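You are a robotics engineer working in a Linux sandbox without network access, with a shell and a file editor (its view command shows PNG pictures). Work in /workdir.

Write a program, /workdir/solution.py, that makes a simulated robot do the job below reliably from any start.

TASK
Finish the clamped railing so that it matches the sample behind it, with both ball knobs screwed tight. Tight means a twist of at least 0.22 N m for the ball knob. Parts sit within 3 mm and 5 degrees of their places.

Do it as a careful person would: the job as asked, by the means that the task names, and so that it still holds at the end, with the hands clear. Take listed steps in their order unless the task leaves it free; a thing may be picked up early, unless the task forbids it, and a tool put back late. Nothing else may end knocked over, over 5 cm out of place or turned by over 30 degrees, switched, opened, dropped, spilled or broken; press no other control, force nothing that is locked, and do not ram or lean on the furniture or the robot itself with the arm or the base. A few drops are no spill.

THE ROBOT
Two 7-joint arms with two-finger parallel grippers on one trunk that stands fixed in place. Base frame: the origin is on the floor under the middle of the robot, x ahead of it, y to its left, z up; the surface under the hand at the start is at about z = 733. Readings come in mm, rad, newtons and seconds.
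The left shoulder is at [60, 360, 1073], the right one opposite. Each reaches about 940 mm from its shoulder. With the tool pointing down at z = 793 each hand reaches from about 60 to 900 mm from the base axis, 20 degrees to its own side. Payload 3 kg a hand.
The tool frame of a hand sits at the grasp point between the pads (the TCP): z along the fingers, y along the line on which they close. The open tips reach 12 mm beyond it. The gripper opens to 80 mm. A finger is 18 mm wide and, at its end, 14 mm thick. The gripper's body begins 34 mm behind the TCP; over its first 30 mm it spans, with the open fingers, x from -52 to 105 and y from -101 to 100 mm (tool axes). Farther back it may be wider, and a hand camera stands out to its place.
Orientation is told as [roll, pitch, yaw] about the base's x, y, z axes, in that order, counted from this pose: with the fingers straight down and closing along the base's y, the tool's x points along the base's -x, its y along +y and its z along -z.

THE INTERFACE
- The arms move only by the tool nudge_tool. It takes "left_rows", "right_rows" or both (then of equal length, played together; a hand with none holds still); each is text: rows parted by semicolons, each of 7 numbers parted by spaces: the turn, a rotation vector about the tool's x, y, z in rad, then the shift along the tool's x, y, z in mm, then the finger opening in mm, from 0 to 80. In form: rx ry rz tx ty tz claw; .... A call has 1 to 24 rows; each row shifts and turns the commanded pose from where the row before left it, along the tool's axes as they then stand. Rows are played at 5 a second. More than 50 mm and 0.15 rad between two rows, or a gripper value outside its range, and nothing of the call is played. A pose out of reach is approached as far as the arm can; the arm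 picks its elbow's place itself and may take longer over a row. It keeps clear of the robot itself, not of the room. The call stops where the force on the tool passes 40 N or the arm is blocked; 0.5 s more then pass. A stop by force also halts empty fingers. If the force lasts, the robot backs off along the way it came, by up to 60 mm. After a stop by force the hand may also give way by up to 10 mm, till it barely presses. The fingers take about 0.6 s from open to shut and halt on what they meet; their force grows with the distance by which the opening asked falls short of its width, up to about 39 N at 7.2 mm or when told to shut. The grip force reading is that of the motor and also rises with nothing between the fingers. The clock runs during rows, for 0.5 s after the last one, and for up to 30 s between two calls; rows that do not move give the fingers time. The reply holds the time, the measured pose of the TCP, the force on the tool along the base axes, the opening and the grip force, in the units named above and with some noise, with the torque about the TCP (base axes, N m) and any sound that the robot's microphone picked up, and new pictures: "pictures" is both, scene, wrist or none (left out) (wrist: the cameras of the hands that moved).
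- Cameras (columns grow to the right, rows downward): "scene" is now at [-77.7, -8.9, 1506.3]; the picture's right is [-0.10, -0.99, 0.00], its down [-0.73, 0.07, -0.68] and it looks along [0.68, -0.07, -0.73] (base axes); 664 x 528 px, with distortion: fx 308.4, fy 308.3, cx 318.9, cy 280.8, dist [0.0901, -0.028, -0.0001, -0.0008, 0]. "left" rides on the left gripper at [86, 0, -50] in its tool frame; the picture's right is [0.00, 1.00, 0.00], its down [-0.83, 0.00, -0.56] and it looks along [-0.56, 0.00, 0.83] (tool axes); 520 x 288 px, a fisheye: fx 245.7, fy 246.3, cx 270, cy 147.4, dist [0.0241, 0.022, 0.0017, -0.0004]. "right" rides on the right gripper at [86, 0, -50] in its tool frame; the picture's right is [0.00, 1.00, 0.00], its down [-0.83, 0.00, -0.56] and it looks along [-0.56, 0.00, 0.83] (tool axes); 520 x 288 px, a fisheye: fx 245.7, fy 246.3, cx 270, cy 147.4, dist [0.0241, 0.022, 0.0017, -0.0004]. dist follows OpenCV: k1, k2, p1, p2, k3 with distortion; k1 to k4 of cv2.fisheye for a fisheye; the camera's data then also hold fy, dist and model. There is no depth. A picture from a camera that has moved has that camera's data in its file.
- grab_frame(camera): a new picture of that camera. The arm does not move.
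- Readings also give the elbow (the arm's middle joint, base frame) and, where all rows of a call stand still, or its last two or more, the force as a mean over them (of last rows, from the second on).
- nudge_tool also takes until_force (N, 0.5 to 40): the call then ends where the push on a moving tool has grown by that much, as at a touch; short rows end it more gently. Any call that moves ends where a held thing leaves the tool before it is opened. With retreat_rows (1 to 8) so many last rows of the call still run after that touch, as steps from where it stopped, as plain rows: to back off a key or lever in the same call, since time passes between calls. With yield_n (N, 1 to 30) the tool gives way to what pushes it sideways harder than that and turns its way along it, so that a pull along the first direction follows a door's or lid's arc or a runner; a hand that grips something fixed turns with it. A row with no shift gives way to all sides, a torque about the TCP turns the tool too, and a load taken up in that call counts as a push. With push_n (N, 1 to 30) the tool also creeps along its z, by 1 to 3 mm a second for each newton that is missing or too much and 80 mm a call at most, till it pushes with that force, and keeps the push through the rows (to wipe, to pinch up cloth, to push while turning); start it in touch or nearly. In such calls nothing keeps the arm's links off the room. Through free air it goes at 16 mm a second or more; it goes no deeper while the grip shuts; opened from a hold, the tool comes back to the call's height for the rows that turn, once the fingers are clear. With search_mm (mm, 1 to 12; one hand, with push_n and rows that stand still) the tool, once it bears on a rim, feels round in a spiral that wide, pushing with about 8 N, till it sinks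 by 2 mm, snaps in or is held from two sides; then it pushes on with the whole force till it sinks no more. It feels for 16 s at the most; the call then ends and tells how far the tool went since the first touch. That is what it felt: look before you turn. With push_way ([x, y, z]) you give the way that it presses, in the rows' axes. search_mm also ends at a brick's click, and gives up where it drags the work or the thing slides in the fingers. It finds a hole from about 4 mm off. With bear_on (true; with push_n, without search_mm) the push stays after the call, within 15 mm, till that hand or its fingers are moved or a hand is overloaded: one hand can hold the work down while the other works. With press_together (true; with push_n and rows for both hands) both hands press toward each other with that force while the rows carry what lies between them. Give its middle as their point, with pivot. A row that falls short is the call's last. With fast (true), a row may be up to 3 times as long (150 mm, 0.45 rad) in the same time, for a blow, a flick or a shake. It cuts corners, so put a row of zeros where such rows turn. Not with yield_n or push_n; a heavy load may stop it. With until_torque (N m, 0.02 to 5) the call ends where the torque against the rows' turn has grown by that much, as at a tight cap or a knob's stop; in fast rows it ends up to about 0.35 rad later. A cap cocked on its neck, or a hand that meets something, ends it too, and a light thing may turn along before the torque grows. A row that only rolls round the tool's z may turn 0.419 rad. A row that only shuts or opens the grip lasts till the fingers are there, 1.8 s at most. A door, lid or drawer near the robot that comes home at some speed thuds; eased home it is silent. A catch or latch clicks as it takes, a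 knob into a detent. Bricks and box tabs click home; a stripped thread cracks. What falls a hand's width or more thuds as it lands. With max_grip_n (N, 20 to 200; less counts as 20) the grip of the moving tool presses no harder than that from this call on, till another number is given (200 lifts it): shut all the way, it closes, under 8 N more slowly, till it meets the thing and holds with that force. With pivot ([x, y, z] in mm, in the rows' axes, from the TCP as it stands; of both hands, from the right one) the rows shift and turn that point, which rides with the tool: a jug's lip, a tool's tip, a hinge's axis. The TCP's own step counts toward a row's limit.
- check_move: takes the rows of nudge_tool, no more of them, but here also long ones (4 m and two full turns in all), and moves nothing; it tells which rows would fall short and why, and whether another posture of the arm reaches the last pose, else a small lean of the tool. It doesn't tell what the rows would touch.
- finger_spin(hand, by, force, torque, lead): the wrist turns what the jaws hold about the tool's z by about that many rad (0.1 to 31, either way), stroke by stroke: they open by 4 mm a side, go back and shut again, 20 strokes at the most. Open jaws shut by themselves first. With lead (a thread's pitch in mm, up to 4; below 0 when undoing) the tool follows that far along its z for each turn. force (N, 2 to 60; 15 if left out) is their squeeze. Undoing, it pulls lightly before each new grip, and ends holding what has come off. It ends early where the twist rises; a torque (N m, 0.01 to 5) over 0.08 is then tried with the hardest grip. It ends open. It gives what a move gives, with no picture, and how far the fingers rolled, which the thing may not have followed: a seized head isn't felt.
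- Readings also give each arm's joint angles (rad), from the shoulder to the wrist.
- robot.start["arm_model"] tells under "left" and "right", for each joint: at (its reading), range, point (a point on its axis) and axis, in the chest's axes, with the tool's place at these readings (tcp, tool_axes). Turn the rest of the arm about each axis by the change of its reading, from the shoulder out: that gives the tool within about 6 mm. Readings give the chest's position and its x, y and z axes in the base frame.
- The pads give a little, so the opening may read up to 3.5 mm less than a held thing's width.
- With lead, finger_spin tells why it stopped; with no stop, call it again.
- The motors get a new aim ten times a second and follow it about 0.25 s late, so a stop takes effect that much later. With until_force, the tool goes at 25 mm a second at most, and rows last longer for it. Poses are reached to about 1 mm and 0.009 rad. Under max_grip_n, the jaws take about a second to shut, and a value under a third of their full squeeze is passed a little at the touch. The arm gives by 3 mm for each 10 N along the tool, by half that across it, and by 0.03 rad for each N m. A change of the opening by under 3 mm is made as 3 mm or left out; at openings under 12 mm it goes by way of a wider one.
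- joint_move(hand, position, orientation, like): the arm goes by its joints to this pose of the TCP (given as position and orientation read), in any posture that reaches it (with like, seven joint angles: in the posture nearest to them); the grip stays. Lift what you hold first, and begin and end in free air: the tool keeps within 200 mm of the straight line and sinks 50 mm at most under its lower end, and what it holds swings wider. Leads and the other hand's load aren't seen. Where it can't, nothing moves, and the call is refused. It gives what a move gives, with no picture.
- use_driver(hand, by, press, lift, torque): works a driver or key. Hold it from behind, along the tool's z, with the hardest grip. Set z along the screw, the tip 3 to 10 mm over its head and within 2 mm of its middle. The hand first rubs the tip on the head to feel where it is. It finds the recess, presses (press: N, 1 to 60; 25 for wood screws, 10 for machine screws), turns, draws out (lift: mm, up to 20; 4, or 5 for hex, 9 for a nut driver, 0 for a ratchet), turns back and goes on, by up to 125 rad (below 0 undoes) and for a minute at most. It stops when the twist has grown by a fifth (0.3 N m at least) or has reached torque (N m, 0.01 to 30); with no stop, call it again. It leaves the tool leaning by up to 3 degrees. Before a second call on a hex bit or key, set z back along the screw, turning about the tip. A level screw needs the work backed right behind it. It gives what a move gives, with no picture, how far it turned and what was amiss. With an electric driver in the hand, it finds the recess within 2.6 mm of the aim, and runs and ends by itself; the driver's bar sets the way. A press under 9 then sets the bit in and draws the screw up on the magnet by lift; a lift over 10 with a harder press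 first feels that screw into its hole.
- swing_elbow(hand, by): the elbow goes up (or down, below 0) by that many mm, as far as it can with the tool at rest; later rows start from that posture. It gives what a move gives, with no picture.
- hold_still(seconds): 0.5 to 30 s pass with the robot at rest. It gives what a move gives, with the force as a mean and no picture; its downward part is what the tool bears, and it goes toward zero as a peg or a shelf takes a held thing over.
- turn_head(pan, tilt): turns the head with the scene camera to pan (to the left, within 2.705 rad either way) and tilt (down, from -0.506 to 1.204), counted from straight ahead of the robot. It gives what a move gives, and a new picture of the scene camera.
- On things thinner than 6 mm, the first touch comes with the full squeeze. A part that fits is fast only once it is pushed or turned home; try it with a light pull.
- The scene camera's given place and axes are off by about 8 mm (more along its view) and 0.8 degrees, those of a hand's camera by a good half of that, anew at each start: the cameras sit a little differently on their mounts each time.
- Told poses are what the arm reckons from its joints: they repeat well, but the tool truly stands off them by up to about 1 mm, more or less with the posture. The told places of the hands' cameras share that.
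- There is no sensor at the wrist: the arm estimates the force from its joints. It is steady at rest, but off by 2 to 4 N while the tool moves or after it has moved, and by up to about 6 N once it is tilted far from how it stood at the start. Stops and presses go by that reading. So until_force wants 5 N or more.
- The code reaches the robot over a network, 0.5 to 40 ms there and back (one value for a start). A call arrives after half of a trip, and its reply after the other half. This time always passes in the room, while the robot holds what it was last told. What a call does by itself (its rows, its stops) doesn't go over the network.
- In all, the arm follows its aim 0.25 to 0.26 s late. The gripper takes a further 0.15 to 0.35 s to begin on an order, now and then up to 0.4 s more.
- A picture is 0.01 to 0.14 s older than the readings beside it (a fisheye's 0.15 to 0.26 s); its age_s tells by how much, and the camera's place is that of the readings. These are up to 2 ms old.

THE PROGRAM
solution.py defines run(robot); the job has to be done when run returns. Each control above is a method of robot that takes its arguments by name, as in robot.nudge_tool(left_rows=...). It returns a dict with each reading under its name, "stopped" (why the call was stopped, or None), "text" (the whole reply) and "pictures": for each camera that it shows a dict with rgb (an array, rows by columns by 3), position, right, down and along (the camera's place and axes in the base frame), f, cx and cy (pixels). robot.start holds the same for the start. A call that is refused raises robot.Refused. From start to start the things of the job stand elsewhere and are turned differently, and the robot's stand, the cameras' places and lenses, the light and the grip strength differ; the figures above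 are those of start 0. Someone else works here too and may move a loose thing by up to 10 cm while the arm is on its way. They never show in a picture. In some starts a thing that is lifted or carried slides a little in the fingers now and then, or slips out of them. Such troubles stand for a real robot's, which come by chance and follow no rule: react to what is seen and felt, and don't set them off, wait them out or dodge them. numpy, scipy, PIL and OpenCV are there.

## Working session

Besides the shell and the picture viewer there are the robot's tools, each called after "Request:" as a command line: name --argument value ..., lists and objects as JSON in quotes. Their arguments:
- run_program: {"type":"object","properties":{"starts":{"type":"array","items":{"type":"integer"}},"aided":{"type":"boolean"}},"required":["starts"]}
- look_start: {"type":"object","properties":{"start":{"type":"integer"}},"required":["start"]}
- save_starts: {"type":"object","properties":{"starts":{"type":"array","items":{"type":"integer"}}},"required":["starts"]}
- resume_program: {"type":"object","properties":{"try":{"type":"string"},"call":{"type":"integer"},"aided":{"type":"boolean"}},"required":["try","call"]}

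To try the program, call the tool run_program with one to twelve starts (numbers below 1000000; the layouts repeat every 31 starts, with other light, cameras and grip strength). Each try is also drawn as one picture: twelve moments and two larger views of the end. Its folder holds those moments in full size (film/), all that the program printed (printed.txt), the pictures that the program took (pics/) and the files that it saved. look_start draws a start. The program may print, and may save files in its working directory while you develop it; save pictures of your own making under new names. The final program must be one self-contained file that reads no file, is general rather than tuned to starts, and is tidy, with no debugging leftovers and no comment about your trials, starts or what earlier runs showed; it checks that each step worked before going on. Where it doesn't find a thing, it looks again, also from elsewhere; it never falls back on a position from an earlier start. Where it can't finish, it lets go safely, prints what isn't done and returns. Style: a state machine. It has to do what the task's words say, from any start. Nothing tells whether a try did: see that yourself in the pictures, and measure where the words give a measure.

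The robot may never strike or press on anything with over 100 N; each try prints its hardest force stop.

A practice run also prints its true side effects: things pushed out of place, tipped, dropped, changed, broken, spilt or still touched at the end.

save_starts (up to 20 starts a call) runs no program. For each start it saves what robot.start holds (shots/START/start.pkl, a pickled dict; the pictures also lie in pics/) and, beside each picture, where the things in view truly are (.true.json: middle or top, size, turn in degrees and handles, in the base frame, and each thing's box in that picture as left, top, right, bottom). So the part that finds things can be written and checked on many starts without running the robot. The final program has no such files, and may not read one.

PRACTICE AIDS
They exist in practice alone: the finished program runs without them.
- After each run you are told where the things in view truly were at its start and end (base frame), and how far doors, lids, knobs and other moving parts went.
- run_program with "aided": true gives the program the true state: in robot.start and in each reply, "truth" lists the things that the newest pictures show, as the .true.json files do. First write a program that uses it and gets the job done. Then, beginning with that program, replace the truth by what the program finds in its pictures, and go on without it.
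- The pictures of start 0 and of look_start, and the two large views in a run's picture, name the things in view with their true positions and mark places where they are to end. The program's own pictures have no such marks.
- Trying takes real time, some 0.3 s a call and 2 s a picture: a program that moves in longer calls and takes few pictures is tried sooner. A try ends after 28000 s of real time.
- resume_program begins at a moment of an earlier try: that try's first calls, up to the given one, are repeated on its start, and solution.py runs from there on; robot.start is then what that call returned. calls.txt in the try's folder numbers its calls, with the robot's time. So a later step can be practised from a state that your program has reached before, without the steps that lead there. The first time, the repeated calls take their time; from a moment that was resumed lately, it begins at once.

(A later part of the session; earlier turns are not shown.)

```bash
cd /workdir/dev/src; cat 08_scene.py 09_tactics.py
```

```text
# ---------------------------------------------------------------- what is known of the table

HOLES = grid(SLOT_X, [0], [2])
FRAME_MARKS = np.concatenate([HOLES, grid([-POST_X, POST_X], [0], [STUD_TOP])])


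def guard(low, high, at=pose()):
    """A block of space to keep out of."""
    return Thing(Shape("guard", [block(low, high, "other", 100)]), at)


class Scene:
    """Finds and keeps the poses of the frame, the fixed things round it and the parts."""

    def __init__(self, rig):
        self.rig, self.frame, self.surveyed = rig, None, False
        self.fixtures, self.loose, self.seats = [], [], []

    def fitted(self):
        return [seat.part for seat in self.seats if seat.part]

    def things(self, but=None):
        return [thing for thing in self.fixtures + self.loose + self.fitted() if thing is not but]

    def take(self, part):
        """Notes that a part has left the table or its seat."""
        self.loose = [other for other in self.loose if other is not part]
        for seat in self.seats:
            if seat.part is part:
                seat.part, seat.emptied = None, True

    def missing(self):
        """The shapes of the parts that are neither fitted nor known to lie somewhere."""
        shapes = [seat.shape for seat in self.seats if not seat.part]
        for part in self.loose:
            shapes.remove(part.shape)
        return shapes

    def missing_racks(self):
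        return [shape for shape in (LONG_RACK, SHORT_RACK) if all(thing.shape is not shape for thing in self.fixtures)]

    def all_found(self):
        return not self.missing() and not self.missing_racks()

    def open_seats(self):
        """The empty seats whose turn it is."""
        empty = [seat for seat in self.seats if not seat.part]
        return [seat for seat in empty if seat.stage == empty[0].stage]

    def guards(self):
        """Wherever something may stand that has not been found yet."""
        if self.frame is None:
            return [guard((350, -800, TABLE), (1150, 800, TABLE + 320))]
        zones = [((-450, -400, -36), (450, -120, 290)), ((-700, -120, -36), (700, 400, 30)),
                 ((-700, -120, -36), (-250, 400, 160)), ((250, -120, -36), (700, 400, 160))]
        return [guard(*zone, self.frame) for zone in zones if not self.surveyed]

    def terrain(self, but=None, extra=()):
        return Terrain(self.things(but) + self.guards() + list(extra))

    def park(self):
        """Takes both hands to their sides: first one that has a free way, or else the higher one."""
        rig, terrain = self.rig, self.terrain()
        first, second = sorted(HANDS, key=lambda hand: (rig.route(hand, rig.rest_pose(hand), terrain) is None,
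                                                        -place(rig.tool(hand))[2]))
        try:
            rig.park(first, terrain)
        finally:
            rig.park(second, terrain)

    def sight_frame(self):
        """A picture by the head's camera that shows the frame, and where it shows it; the head turns if it has to."""
        pan, tilt = self.rig.readings["head pan, tilt"]
        for turn_by in (0, -0.3, 0.3, -0.6, 0.6):
            if turn_by:
                self.rig.call("turn_head", pan=pan + turn_by, tilt=tilt)
            view = self.rig.look("scene")
            rough = find_frame(view, np.arange(500, 900, 12), np.arange(-600, 601, 12))
            if rough is not None:
                return view, rough
        raise Setback("the frame is not in sight")

    def locate(self):
        """Finds the frame by a hand's camera from high up, and moves the head's, which is farther off, to agree."""
        head, rough = self.sight_frame()
        marks, (x, y, _) = carried(rough, FRAME_MARKS), place(rough)
        for hand in HANDS if y > 0 else HANDS[::-1]:
            view = self.rig.look_at(hand, marks, 350, self.terrain(), solids([]), lambda cameras: 0)
            self.park()
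            if view is None:
                continue
            balance([view], rough)
            frame = find_frame(view, x + np.arange(-90, 91, 9), y + np.arange(-90, 91, 9))
            if frame is not None:
                mount = inverse(head.told) @ frame @ inverse(rough) @ head.pose
                head.camera.adjust(np.append(place(mount), turn_vector(axes(mount))))
                self.frame, self.fixtures = frame, [Thing(FRAME, frame)]
                return
        raise Setback("the hands' cameras do not show the frame")

    def tour(self, hand, targets, varied=False):
        """Pictures of sets of points, given in the frame's axes, each from some distance."""
        terrain, boxes, views = self.terrain(), solids(self.things()), []

        def novelty(cameras):
            target = points.mean(0)
            angles = [angle_between(place(cameras) - target, view.eye - target)
                      + 0.5 * np.linalg.norm(turn_vector(axes(cameras) @ axes(view.pose).T), axis=1) for view in views]
            return 2 * np.minimum(np.min(angles, axis=0), 1.3) if varied and views else 0

        for local, distance in targets:
            points = carried(self.frame, local)
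            view = self.rig.look_at(hand, points, distance, terrain, boxes, novelty)
            views += [view] if view else []
        return views

    def side_view(self, hand, thing, boxes, axis):
        """A picture of a thing against a plain background, and along an axis if that can be had."""
        others, cloud = self.things(thing), thing.shape.cloud
        points = carried(thing.pose, cloud[::max(1, len(cloud) // 30)])
        alike = solids(others, thing.shape.colours[-1])

        def clarity(cameras):
            plain = ~backed(place(cameras)[:, None], points, alike, 3)
            return 3 * plain.mean(1) + 2 * np.abs(unit(place(cameras) - place(thing.pose)) @ axis)

        return self.rig.look_at(hand, points, 260, self.terrain(thing, [thing]), joined(solids(others), boxes), clarity)

    def table_views(self, close_ups=False, distance=330):
        """Pictures of the whole table by all cameras; with close_ups, also of the frame's holes from several sides."""
        zones = [((0, 100, 200, 300), (-48, -90, -160)), ((250, 370, 490), (-120, 20, 160)),
                 ((0, 120, 240), (50, 150, 280))]
        views = [self.rig.look("scene")]
        for hand, side in zip(HANDS, (1, -1)):
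            if close_ups:
                views += self.tour(hand, [(FRAME_MARKS, 330), (HOLES, 200), (HOLES, 280), (HOLES, 240)], varied=True)
            views += self.tour(hand, [(grid(side * np.array(xs), ys, [-20]), distance) for xs, ys in zones])
            self.rig.park(hand, self.terrain())
        return views

    def calibrate(self, views):
        """Fits the frame and the mounts of the cameras to each other, from several first guesses."""
        cameras, results = list(self.rig.cameras.values()), []
        before = [camera.offset for camera in cameras]
        for shift in grid((-12, 0, 12), (-12, 0, 12), [0]):
            fit = fit_shape(FRAME, shifted(self.frame, shift), views, [], level_prior(TABLE + FRAME_FOOT, give=0.5),
                            (22, 16, 12, 8, 6, 4, 2.5, 2), cameras)
            results.append((fit, [camera.offset for camera in cameras]))
            for camera, offset in zip(cameras, before):
                camera.adjust(offset)
        fit, offsets = max(results, key=lambda result: result[0].support)
        if fit.support < 0.65:
            raise Setback("the cameras do not agree on where the frame is")
        for camera, offset in zip(cameras, offsets):
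            camera.adjust(offset)
        self.frame = self.fixtures[0].pose = fit.pose

    def read_pattern(self, views):
        """Finds the sample and learns from it which baluster goes where."""
        sample = find_sample(views, self.frame)
        if sample is None:
            raise Setback("the sample is not in sight")
        boxes = solids(self.fixtures)
        pattern = read_sample(views, sample, boxes)
        for hand in HANDS:
            if pattern is None:
                points = carried(inverse(self.frame) @ sample, grid(SLOT_X, [0], [30, 120]))
                views = views + self.tour(hand, [(points, 300), (points, 380)], varied=True)
                self.rig.park(hand, self.terrain())
                pattern = read_sample(views, sample, boxes)
        if pattern is None:
            raise Setback("the sample's balusters cannot be made out")
        self.seats = railing_seats(pattern)
        self.fixtures.append(Thing(SAMPLE, sample))
        self.fixtures += [Thing(seat.shape, sample @ seat.local) for seat in self.seats if seat.stage == 0]

    def take_stock(self, views):
        """Finds the loose parts anew, and the racks not known yet; a part that has not moved keeps its record."""
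        for seat in self.seats:
            if seat.part and self.gone(seat.part, views):
                seat.part, seat.tight = None, False
        earlier, self.loose, racks = self.loose, [], self.missing_racks()
        for thing in find_parts(views, self.frame, self.things(), self.missing() + racks):
            same = [old for old in earlier
                    if old.shape is thing.shape and np.linalg.norm(place(old.pose - thing.pose)) < 8]
            record = replace(same[0], pose=thing.pose) if same else thing
            (self.fixtures if thing.shape in racks else self.loose).append(record)
        self.surveyed = self.surveyed or not self.missing()

    def gone(self, thing, views):
        """Whether views that have a thing's place in sight do not show it there."""
        found = [find_edges(view, thing.shape, thing.pose, self.things(thing), 4) for view in views]
        shown = sum((edges.weights > 0.3).sum() for edges in found)
        due = sum(((edges.weights > 0.3) | edges.due).sum() for edges in found)
        return due > 0.3 * len(outline(thing.shape, np.array([300.0, 0, 300]))[0]) and shown < 0.35 * due

    def refit(self, part, views, reaches=(8, 5, 3, 2), swing=0.03):
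        """Corrects a loose part's pose by new views; False if they do not show it about there."""
        def prior(at):
            spin = turn_vector(axes(aligning(part.shape, part.pose, at)))
            return np.append(spin / [0.01, 0.01, swing], (at[2, 3] - part.pose[2, 3]) / 0.3)

        fit = fit_shape(part.shape, part.pose, views, self.things(part), prior, reaches)
        if trusted(fit) and fit.error < 3:
            part.pose = fit.pose
        return trusted(fit)

    def anchor(self, views, held=None):
        """Takes out what each view is off by, so that it shows the frame where the frame is."""
        others = self.things(self.fixtures[0]) + [held] * bool(held)
        for view in views:
            fit = fit_shape(FRAME, self.frame, [view], others, near_prior(self.frame, 1.0, 0.002), (5, 3, 2))
            if trusted(fit):
                view.told = self.frame @ inverse(fit.pose) @ view.told
        return views
# ---------------------------------------------------------------- what to do next

@dataclass
class Step:
    """A hold on a part and what for: to fit it into a seat, to shove it, or else to lay it aside.

    Where the arm would come to the hold in a bad posture, start is a pose and a posture to come from.
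    """
    part: Thing
    hold: Hold
    seat: Seat = None
    stroke: np.ndarray = None
    shift: np.ndarray = None
    start: tuple = None


def approach_stops(tool):
    """Where the tool pauses on its way down to a pose: high over it, just clear of the part, and there."""
    near = shifted(tool, 30 * way_out(tool))
    return [shifted(near, 65 * UP), near, tool]


class Tactics:
    """Offers next steps, the most useful first."""
    FEW_SHOVES, MOST_SHOVES = 7, 32

    def __init__(self, scene, planner):
        self.scene, self.planner = scene, planner

    def later_terrain(self, part, seats):
        """The terrain, without one part, once some seats are filled."""
        return self.scene.terrain(part, [Thing(s.shape, self.scene.frame @ s.local) for s in seats if not s.part])

    def finished_terrain(self, part):
        return self.later_terrain(part, [seat for seat in self.scene.seats if seat.stage == 0])

    def fits(self, part, seat):
        """The holds with which a part goes into a seat when its turn has come."""
        terrain = self.later_terrain(part, [other for other in self.scene.seats if other.stage < seat.stage])
        return self.planner.holds(seat.shape, self.scene.frame @ seat.local, terrain, fitting_grips(seat))

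    def next_fits(self, part):
        """The best few holds that take a part into any empty seat of its shape, scored by the worst seat."""
        seats = [seat for seat in self.scene.seats if seat.shape is part.shape and seat.part in (None, part)]
        tables = [{(fit.hand, fit.grip): fit for fit in self.fits(part, seat)} for seat in seats]
        fits = [replace(fit, score=min(table[key].score if key in table else -3 for table in tables))
                for key, fit in tables[0].items() if part.shape not in BALUSTERS or abs(fit.grip.pitch) < 0.9]
        return sorted(fits, key=lambda fit: -fit.score)[:6]

    def stations(self, part, holds):
        """Pairs of a hold and a spot from which a part can be fitted, also once the balusters stand."""
        terrain = self.finished_terrain(part)
        return self.planner.way_stations(part, holds, self.next_fits(part), self.scene.frame, terrain)

    def best_pick(self, part, terrain):
        return best_score(self.planner.picks(part, terrain))

    def lying_on(self, part):
        """The balusters that are propped up on a part."""
        propped = [other for other in self.scene.loose if other is not part and lying_baluster(other)
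                   and other.pose[2, 3] > max(part.pose[2, 3], TABLE + 16) + 4]
        return [other for other in propped if Terrain([other]).room(carried(part.pose, part.shape.skin)) < 2.5]

    def way_free(self, part, terrain):
        """The space taken by the best way to get hold of a part, with any shoves before; None if there is no way."""
        places = part.pose[None]
        if rolls(part) and best_score(self.planner.all_picks(part, terrain)) <= FAIR:
            shoving = Shoving(self.planner, part, terrain)
            paths = (shoving.paths(-np.inf, picks) for picks in (self.planner.picks, self.planner.all_picks))
            places = shoving.moved(next(itertools.chain(*paths), np.zeros((1, 2))))
        for hold in self.planner.all_picks(Thing(part.shape, places[-1]), terrain):
            hand = carried(hold.tool, hand_cloud(hold.hand, hold.opening))
            return np.concatenate([*footprint(part.shape, places), hand])
        return None

    def in_the_way(self, part):
        """The loose parts that keep the hands from a part; or else the fitted balusters, each once, if only they do."""
        scene = self.scene
        space = self.way_free(part, Terrain(scene.fixtures + scene.fitted()))
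        if space is not None:
            return [other for other in scene.loose if other is not part and Terrain([other]).room(space) < 35]
        standing = [seat.part for seat in scene.seats if seat.part and not seat.emptied]
        if standing and scene.open_seats()[0].stage < 2 and self.way_free(part, Terrain(scene.fixtures)) is not None:
            return sorted(standing, key=lambda other: np.linalg.norm(place(other.pose - part.pose)))
        return []

    def hemmed_in(self, part):
        """Whether a part has no fair hold at all, or would lose it once the balusters stand."""
        later = self.best_pick(part, self.finished_terrain(part))
        if later > GOOD:
            return False
        now = self.best_pick(part, self.scene.terrain(part))
        making_room = any(seat.emptied for seat in self.scene.seats)
        return later < now - 0.2 or lying_baluster(part) or (making_room and now == -np.inf)

    def direct(self, part, seat, least):
        """Steps that take a part to a seat in one grip."""
        fits = {(fit.hand, fit.grip): fit.score for fit in self.fits(part, seat)}
        picks = self.planner.holds(part.shape, part.pose, self.scene.terrain(part), fitting_grips(seat))
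        scores = [(pick.score + fits[pick.hand, pick.grip], pick) for pick in picks
                  if min(pick.score, fits.get((pick.hand, pick.grip), -np.inf) + 1) > least]
        return [(score, Step(part, pick, seat)) for score, pick in scores]

    def aside(self, part, picks):
        """Steps that lay a part where it is easy to fit from."""
        return [Step(part, hold) for hold in {id(hold): hold for hold, _ in self.stations(part, picks)}.values()]

    def shoves(self, part, terrain, least, picks):
        """Steps that start a lying baluster on its way to where the best of some picks scores over least."""
        if rolls(part) and part.shoves < self.MOST_SHOVES:
            for hold, stroke, shift in Shoving(self.planner, part, terrain).first_strokes(least, picks):
                yield Step(part, hold, None, stroke, shift)

    def freeing(self, part):
        """Steps that get a part out of where it lies: by a grip, by shoving it, or by clearing its neighbours.

        Where none of that leads to a fair grip, a poor one is tried, or the part is shoved to where it has one.
        """
        for other in self.lying_on(part):
            yield from self.freeing(other)
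        terrain = self.scene.terrain(part)
        picks = self.planner.all_picks(part, terrain)
        score = best_score(picks)
        least = FAIR if part.shoves < self.FEW_SHOVES else POOR
        if score > least:
            yield from self.aside(part, picks)
        yield from self.shoves(part, terrain, max(score + 0.4, POOR), self.planner.picks)
        for other in self.in_the_way(part):
            yield from self.aside(other, self.planner.picks(other, self.scene.terrain(other)))
        if score <= least:
            yield from self.aside(part, picks)
        if score < POOR:
            yield from self.shoves(part, terrain, score + 0.4, self.planner.all_picks)

    def steps(self):
        seats = self.scene.open_seats()
        due = [part for part in self.scene.loose if any(seat.shape is part.shape for seat in seats)]
        if seats[0].stage == 0:
            hemmed = [part for part in self.scene.loose if self.hemmed_in(part)]
            for part in sorted(hemmed, key=lambda part: -self.best_pick(part, self.scene.terrain(part))):
                yield from self.freeing(part)
        for shape in dict.fromkeys(seat.shape for seat in seats):
            parts = [part for part in due if part.shape is shape]
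            for least in (GOOD - 0.3, -np.inf):
                for seat in (seat for seat in seats if seat.shape is shape):
                    options = [option for part in parts if not self.lying_on(part)
                               for option in self.direct(part, seat, least)]
                    yield from (step for _, step in sorted(options, key=lambda option: -option[0])[:6])
                for part in parts:
                    if least == -np.inf or not (upright(part.pose) or part.laid):
                        yield from self.freeing(part)
```

```bash
cd /workdir/dev/src; cat 10_job.py
```

```text
# ---------------------------------------------------------------- the job, as a state machine

class Job:
    """Each state does a step, checks it and returns the next state; a Setback leads to recover.

    study, survey -> choose -> pick -> carry -> fit -> release or screw -> choose ... -> finish
    On the way: shove and lay_down bring a part to where it can be gripped for its seat.
    After a setback: back_off, set_free and return_to_knob; give_up when nothing more helps.
    """
    MOST_SETBACKS, MOST_STEPS, MOST_VAIN_SURVEYS = 30, 90, 3
    HOVER, PRESS_DEPTH = 12.0, 2.5
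    PECKS = np.array([(0, 0), (0, 0), (3.5, 0), (-3.5, 0), (0, 3.5), (0, -3.5)])
    SLIPS = grid((0, -10, 10), (0, -0.2, 0.2, -0.45, 0.45, -0.8, 0.8, -1.2, 1.2, -1.6, 1.6))[1:]
    TIGHT_TWIST, THREAD_PITCH = 0.35, 1.25

    def __init__(self, robot):
        self.rig = Rig(robot)
        self.scene, self.planner = Scene(self.rig), Planner(self.rig.arms)
        self.tactics = Tactics(self.scene, self.planner)
        self.step = self.held = self.helper = None
        self.setbacks = self.steps_taken = self.vain_surveys = 0

    # ------------------------------------------------------------ looking

    def study(self):
        """Finds the frame, calibrates the cameras on it, reads the sample and finds the parts."""
        self.scene.park()
        self.scene.locate()
        views = self.scene.table_views(close_ups=True)
        balance(views, self.scene.frame)
        self.scene.calibrate(views)
        self.scene.read_pattern(views)
        self.scene.take_stock(views)
        return self.choose if self.scene.all_found() else self.survey

    def survey(self):
        """Looks over the table again, and from other distances as long as something is missing."""
        self.scene.park()
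        views = []
        for distance in (330, 240, 440):
            views += self.scene.table_views(distance=distance)
            self.scene.take_stock(views)
            if self.scene.all_found():
                break
        return self.choose

    def choose(self):
        scene, rig = self.scene, self.rig
        scene.park()
        self.step = self.helper = None
        self.steps_taken += 1
        if self.steps_taken > self.MOST_STEPS:
            return self.give_up
        view = rig.look("scene")
        if not self.vain_surveys and any(scene.gone(thing, [view]) for thing in scene.loose + scene.fitted()):
            self.vain_surveys += 1
            return self.survey
        for seat in scene.seats:
            if seat.shape is KNOB and seat.part and not seat.tight:
                return self.return_to_knob
        if not scene.open_seats():
            return self.finish
        terrain = scene.terrain()
        for step in self.tactics.steps():
            if self.feasible(step, terrain):
                self.step, self.vain_surveys = step, 0
                return self.pick if step.stroke is None else self.shove
        self.vain_surveys += 1
        self.planner.failed.clear()
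        return self.survey if self.vain_surveys <= self.MOST_VAIN_SURVEYS else self.give_up

    def feasible(self, step, terrain):
        """Whether the arm can do a step, from where it is or else after it has swung round to face the part."""
        rig, hold = self.rig, step.hold
        stops = approach_stops(hold.tool)
        if step.stroke is not None:
            stops += [*shifted(hold.tool, step.stroke), shifted(hold.tool, step.stroke[-1] + 93 * UP)]
        for start in (None, rig.facing(hold.hand, hold.tool)):
            if rig.reaches(hold.hand, stops, terrain, opening=hold.opening, start=start):
                step.start = start
                return True
        return False

    # ------------------------------------------------------------ taking hold

    def home_in(self):
        """Brings the hand to just over its hold, correcting it by two pictures; gives the hold's tool pose."""
        scene, rig, part, hold = self.scene, self.rig, self.step.part, self.step.hold
        hand, tool, planned = hold.hand, hold.tool, part.pose
        self.planner.failed.append((hand, tool))
        if self.step.start:
            rig.swing(hand, *self.step.start)
        if not rig.travel(hand, approach_stops(tool)[0], scene.terrain(), opening=hold.opening):
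            raise Setback(f"there is no way to the {part.shape.name}")
        views = []
        for options in ({"until_force": 15}, {}):
            views.append(rig.look(hand))
            if not scene.refit(part, views):
                raise Setback(f"the {part.shape.name} is no longer where it was")
            self.check_neighbours(part, views[-1])
            if apart(part.shape, part.pose, planned) > 8:
                self.planner.failed.pop()
                return None
            tool = aligning(part.shape, planned, part.pose) @ hold.tool
            if rig.glide(hand, approach_stops(tool)[1], **options):
                raise Setback(f"the hand met something over the {part.shape.name}")
        return tool

    def check_neighbours(self, part, view):
        """A part that was missed once, as in glare, and then found in the same place is not doubted again."""
        for other in self.scene.loose:
            near = other is not part and np.linalg.norm(place(other.pose) - place(part.pose)) < 250
            if near and not other.doubted and self.scene.gone(other, [view]):
                other.doubted = True
                raise Setback(f"a {other.shape.name} is not seen where it was")

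    def pick(self):
        rig, part, hold = self.rig, self.step.part, self.step.hold
        hand, tool = hold.hand, self.home_in()
        if tool is None:
            return self.choose
        if rig.glide(hand, tool, until_force=10) and rig.miss(hand, tool) > 4:
            raise Setback(f"the fingers met something beside the {part.shape.name}")
        rig.grip(hand, *np.arange(hold.opening, hold.grip.width, -5), 0)
        if not rig.holding(hand):
            raise Setback(f"the fingers shut beside the {part.shape.name}")
        self.scene.take(part)
        self.held = inverse(hold.tool) @ hold.part_pose
        high, near, _ = approach_stops(rig.aims[hand])
        stopped = rig.glide(hand, near, until_force=20) or rig.glide(hand, high)
        if stopped:
            raise Setback(f"the {part.shape.name} did not come up: {stopped}")
        self.measure(self.own_views())
        self.planner.failed.pop()
        return self.carry

    def shove(self):
        """Moves the fingertips on or behind a baluster: it slides lengthwise and rolls crosswise."""
        scene, rig, step, part = self.scene, self.rig, self.step, self.step.part
        hand, start = step.hold.hand, self.home_in()
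        if start is None:
            return self.choose
        part.shoves += 1
        if step.hold.grip.track:
            rig.glide(hand, shifted(start, 5 * UP), until_force=15)
            if not rig.glide(hand, shifted(start, -11 * UP), (1.5, 0.05), until_force=8) or rig.miss(hand, start) > 5:
                raise Setback(f"the fingertips did not find the top of the {part.shape.name}")
            start = shifted(rig.aims[hand], -self.PRESS_DEPTH * UP)
        elif rig.glide(hand, start, until_force=10) and rig.miss(hand, start) > 3:
            raise Setback(f"the fingertips did not get behind the {part.shape.name}")
        arm = rig.arms[hand]
        course = arm.course(shifted(start, np.vstack([np.zeros(3), step.stroke, step.stroke[-1] + 12 * UP])))
        rig.play(hand, [start, *arm.poses(steps_along(course, 4, 0.05))], until_force=20)
        share = np.linalg.norm((place(rig.aims[hand]) - place(start))[:2]) / np.linalg.norm(step.stroke[-1])
        self.rise(hand, 83)
        before, views = part.pose, [rig.look(hand)]
        for lag in (0.9, 0.5, 0):
            part.pose = shifted(before, lag * share * step.shift)
            if scene.refit(part, views, (14, 8, 5, 3, 2), 0.2):
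                if apart(part.shape, part.pose, before) > 3:
                    self.planner.failed.pop()
                return self.choose
        raise Setback(f"the {part.shape.name} did not follow the fingertips")

    def own_views(self):
        """A picture of the held part by the hand's camera; of one held askew, also by the head's."""
        hold = self.step.hold
        return [self.rig.look(name) for name in [hold.hand] + ["scene"] * bool(hold.grip.skew)]

    def measure(self, views):
        """Finds how the held part lies in the hand, also after it has slid or swung; False if the views don't tell."""
        part, hold = self.step.part, self.step.hold
        self.check_held()
        tool, others = views[0].told @ inverse(self.rig.mounts[hold.hand]), self.scene.things()
        ball, skew = part.shape is KNOB, hold.grip.skew
        shift, twist = [1.5, 0.7, 0.3 if ball else 1.5], [0.008, 0.015 if ball else 0.05, 0.1 if skew else 0.008]

        def fitted(slide, swing, roll):
            lengthwise = pose(slide * np.eye(3)[2 if part.shape.round else 0])
            guess = tool @ pose(rotation=turn([0, swing, roll])) @ self.held @ lengthwise
            return fit_shape(part.shape, guess, views, others, grip_prior(tool, guess, shift, twist), (8, 5, 3, 2))

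        rolled = np.unique(skew * np.array([0, -0.5, -1, 0.5]))
        best = max((fitted(0, 0, roll) for roll in rolled), key=lambda fit: fit.count)
        for slide, swing in self.SLIPS:
            if best.support < 0.72 and not ball:
                fit = fitted(slide, swing, 0)
                best = fit if fit.support > max(0.6, best.support + 0.1) and fit.count > 1.2 * best.count else best
        seen = best.support > 0.55 and best.error < 3 and not (ball and apart(KNOB, best.pose, tool @ self.held) > 4)
        if seen:
            self.held = inverse(tool) @ best.pose
        part.pose = tool @ self.held
        return seen

    def check_held(self):
        if not self.rig.holding(self.step.hold.hand):
            raise Setback(f"the {self.step.part.shape.name} has left the fingers")

    # ------------------------------------------------------------ putting down

    def grip_in_use(self):
        width = self.rig.width(self.step.hold.hand) + 1
        return replace(self.step.hold.grip, tool=inverse(self.held), width=width, merit=0)

    def carry(self):
        """Takes the part over its seat; if it has none or cannot get there, over a free spot of the table."""
        rig, step, terrain = self.rig, self.step, self.scene.terrain()
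        hand, shape, grip = step.hold.hand, step.part.shape, self.grip_in_use()
        load = carried(self.held, shape.cloud)

        def goes_to(goal, lift, tries):
            for hold in self.planner.holds(shape, goal, terrain, [grip], [hand], tries):
                over = shifted(hold.tool, lift * UP)
                if rig.reaches(hand, [over, hold.tool], terrain, load):
                    step.hold = replace(hold, grip=step.hold.grip)
                    return rig.travel(hand, over, terrain, load)
            return False

        if step.seat and goes_to(self.scene.frame @ step.seat.local, step.seat.entry + self.HOVER, 12):
            return self.fit
        step.seat = None
        for _, spot in self.tactics.stations(step.part, [replace(step.hold, grip=grip)]):
            if goes_to(spot, 30, 2):
                return self.lay_down
        raise Setback(f"there is no place for the {shape.name}")

    def straighten(self, goal, lift):
        """Moves the hand so that the part hangs lift mm over a pose; gives how far it was off."""
        rig, part, hand = self.rig, self.step.part, self.step.hold.hand
        over = shifted(goal, lift * UP)
        change, off = aligning(part.shape, part.pose, over), apart(part.shape, part.pose, over)
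        aim = change @ rig.aims[hand]
        if not self.scene.terrain().room(carried(shifted(aim, -lift * UP), body_cloud(hand))):
            raise Setback(f"the {part.shape.name} lies too far askew in the fingers")
        if off > 0.5 and rig.glide(hand, aim):
            raise Setback(f"the {part.shape.name} met something")
        part.pose = rig.tool(hand) @ self.held
        return off

    def lower(self, height, force):
        """Lowers the part till it bears; gives how far it then is over a height."""
        rig, part, hand = self.rig, self.step.part, self.step.hold.hand
        rig.glide(hand, shifted(rig.aims[hand], (height - 3 - part.pose[2, 3]) * UP), (5, 0.05), until_force=force)
        self.check_held()
        part.pose = rig.tool(hand) @ self.held
        return part.pose[2, 3] - height

    def let_go(self):
        rig, hand = self.rig, self.step.hold.hand
        rig.grip(hand, rig.width(hand) + 4, max(self.step.hold.opening, rig.width(hand) + 7))
        self.held = None
        high, near, _ = approach_stops(rig.aims[hand])
        if rig.glide(hand, near, until_force=15) or rig.glide(hand, high):
            raise Setback("the hand caught on something as it left")

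    def lay_down(self):
        scene, rig, part, hold = self.scene, self.rig, self.step.part, self.step.hold
        self.measure(self.own_views())
        self.straighten(hold.part_pose, 30)
        if self.lower(hold.part_pose[2, 3], 8) > 12:
            raise Setback(f"something is in the way under the {part.shape.name}")
        self.let_go()
        part.pose, part.laid = hold.part_pose, True
        if part.shape is RAIL and not upright(part.pose):
            part.pose = resting(RAIL, *place(part.pose)[:2], np.arctan2(part.pose[1, 0], part.pose[0, 0]), False)
            scene.loose.append(part)
            return self.survey
        scene.loose.append(part)
        if not scene.refit(part, [rig.look(hold.hand)]):
            raise Setback(f"the {part.shape.name} did not stay where it was laid")
        return self.choose

    # ------------------------------------------------------------ fitting

    def close_views(self):
        """Pictures of the part in work by the working hand and, where it finds a place to look from, the other."""
        scene, rig, part, hand = self.scene, self.rig, self.step.part, self.step.hold.hand
        views, tool = [rig.look(hand)], rig.tool(hand)
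        if self.helper:
            views.append(rig.look(self.helper))
        elif view := scene.side_view(other_hand(hand), part, hand_boxes(tool, 40), tool[:3, 1]):
            self.helper = other_hand(hand)
            views.append(view)
        return scene.anchor(views, None if part in scene.fitted() else part)

    def fit(self):
        """Lines the part up over its seat by sight and lowers it; tries again, and beside, if it stays high."""
        rig, part, seat, hand = self.rig, self.step.part, self.step.seat, self.step.hold.hand
        lift, across = seat.entry + self.HOVER, unit(rig.aims[hand][:3, 1] * [1, 1, 0])
        for peck in self.PECKS @ np.array([np.cross(across, UP), across]):
            goal = shifted(self.step.hold.part_pose, peck)
            for _ in range(3):
                part.pose = rig.tool(hand) @ self.held
                seen = self.measure(self.close_views())
                if self.straighten(goal, lift) < 5 or not seen:
                    break
            above = self.lower(goal[2, 3], 15 if part.shape is RAIL else 10)
            if part.shape is KNOB and self.on_stud(above):
                return self.screw
            if part.shape is not KNOB and above < 5.5:
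                return self.release
            self.rise(hand, goal[2, 3] + lift - (rig.tool(hand) @ self.held)[2, 3])
        raise Setback(f"the {part.shape.name} does not go into its place")

    def on_stud(self, above):
        """Whether the knob has sunk onto the start of its thread; where it bears on the stud's rim, it feels for it."""
        rig, hand = self.rig, self.step.hold.hand
        if not 9 <= above < 17:
            return 3 < above < 9
        before = place(rig.tool(hand))[2]
        felt = rig.play(hand, [], push_n=10, search_mm=5)
        self.check_held()
        return "sank" in (felt or "") and 2 < above - before + place(rig.tool(hand))[2] < 11.5

    def rise(self, hand, height):
        """Lifts a hand gently; as the force reading jumps when a load comes off, one stop does not end it."""
        goal = shifted(self.rig.aims[hand], height * UP)
        if all(self.rig.glide(hand, goal, until_force=20) for _ in range(3)):
            raise Setback(f"the {hand} hand is caught")

    def confirm(self):
        """Checks by sight that the part sits in its seat."""
        part, views = self.step.part, self.close_views()
        fit = fit_shape(part.shape, part.pose, views, self.scene.things(part), near_prior(part.pose, 2, 0.02),
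                        (8, 5, 3, 2))
        if fit.support < 0.55 or apart(part.shape, fit.pose, part.pose) > 4:
            raise Setback(f"the {part.shape.name} does not sit in its place")

    def release(self):
        part, seat = self.step.part, self.step.seat
        self.let_go()
        seat.part, part.pose = part, self.scene.frame @ seat.local
        self.confirm()
        return self.choose

    def screw(self):
        """Turns the knob down its stud till the twist has twice reached the mark."""
        rig, part, seat, hand = self.rig, self.step.part, self.step.seat, self.step.hold.hand
        seat.part, part.pose, self.held = part, self.scene.frame @ seat.local, None
        marks = 0
        for _ in range(10):
            reply = rig.call("finger_spin", hand=hand, by=14, force=15, torque=self.TIGHT_TWIST, lead=self.THREAD_PITCH)
            rig.settle_aim(hand, rig.tool(hand))
            rig.openings[hand] = rig.width(hand)
            why = reply["stopped"] or ""
            marks = marks + 1 if "torque asked" in why else 0
            if marks == 2 or "nothing" in why:
                break
        self.let_go()
        self.confirm()
        if marks < 2:
            raise Setback("the ball knob does not come tight")
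        seat.tight = True
        return self.choose

    def return_to_knob(self):
        """Takes a hand back to a knob that is on its stud but not known to be tight."""
        scene, rig = self.scene, self.rig
        seat = next(seat for seat in scene.seats if seat.shape is KNOB and seat.part and not seat.tight)
        for hold in self.planner.holds(KNOB, seat.part.pose, scene.terrain(seat.part), fitting_grips(seat)):
            if rig.reaches(hold.hand, approach_stops(hold.tool), scene.terrain()):
                self.step = Step(seat.part, hold, seat)
                high, _, tool = approach_stops(hold.tool)
                rig.travel(hold.hand, high, scene.terrain(), opening=hold.opening)
                if rig.glide(hold.hand, tool, until_force=10):
                    raise Setback("the fingers met something beside the ball knob")
                return self.screw
        raise Setback("there is no way back to the ball knob")

    # ------------------------------------------------------------ ending

    def finish(self):
        print("The railing is finished and both ball knobs are tight.")
        return None

    def recover(self, setback):
        print(f"Setback: {setback}.")
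        self.setbacks += 1
        if not self.scene.seats:
            return self.study if self.setbacks < 3 else self.give_up
        return self.back_off

    def back_off(self):
        """Puts down what the hand still holds, opens it unless it is shut on nothing, and lifts it clear."""
        rig, step = self.rig, self.step
        if step:
            hand = step.hold.hand
            rig.grip(hand, rig.openings[hand])
            if self.held is not None and rig.holding(hand):
                step.part.troubles += 1
                if step.part.troubles <= 3:
                    self.rise(hand, 40)
                    if self.helper:
                        rig.park(self.helper, self.scene.terrain())
                    step.seat = self.helper = None
                    self.measure(self.own_views())
                    return self.carry if step.part.troubles == 1 else self.set_free
                rig.glide(hand, shifted(rig.aims[hand], -400 * UP), until_force=8)
            self.step = self.held = None
            if rig.width(hand) > 2:
                rig.grip(hand, max(rig.width(hand) + 10, 30))
            high, near, _ = approach_stops(rig.aims[hand])
            if not rig.glide(hand, near, until_force=20):
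                rig.glide(hand, high, until_force=20)
        return self.survey if self.setbacks < self.MOST_SETBACKS else self.give_up

    def set_free(self):
        """Lowers a part that hangs badly onto a free spot of the table, as it hangs."""
        rig, part, hand, terrain = self.rig, self.step.part, self.step.hold.hand, self.scene.terrain()
        load, start = carried(self.held, part.shape.cloud), rig.aims[hand]
        cloud = np.concatenate([load, hand_cloud(hand, 80)])
        lowest = carried(start, cloud)[:, 2].min()
        spots, room = self.planner.free_spots(part.shape, part.shape in BALUSTERS, self.scene.frame, terrain)
        shifts = np.unique(place(spots[room == room.max(initial=0)]), axis=0) - place(start @ self.held)
        shifts[:, 2] = TABLE + 4 - lowest
        for shift in sorted(shifts, key=np.linalg.norm)[:40]:
            over, down = shifted(start, shift + 60 * UP), shifted(start, shift)
            if terrain.room(carried(down, cloud)) and rig.reaches(hand, [over, down], terrain, load):
                rig.travel(hand, over, terrain, load)
                rig.glide(hand, shifted(down, -7 * UP), (5, 0.05), until_force=8)
                self.let_go()
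                return self.survey
        raise Setback(f"there is no free spot for the {part.shape.name}")

    def give_up(self):
        seats = self.scene.seats
        left = [f"a {seat.shape.name} is not in its place" for seat in seats if not seat.part]
        left += ["a ball knob is not tight" for seat in seats if seat.shape is KNOB and seat.part and not seat.tight]
        print("Not done: " + ("; ".join(left) if seats else "the frame and the sample were not made out") + ".")
        try:
            self.scene.park()
        except Setback as setback:
            print(f"The hands are not both clear: {setback}.")
        return None


def run(robot):
    job = Job(robot)
    state = job.study
    while state:
        try:
            state = state()
        except Setback as setback:
            state = job.recover(setback)
```

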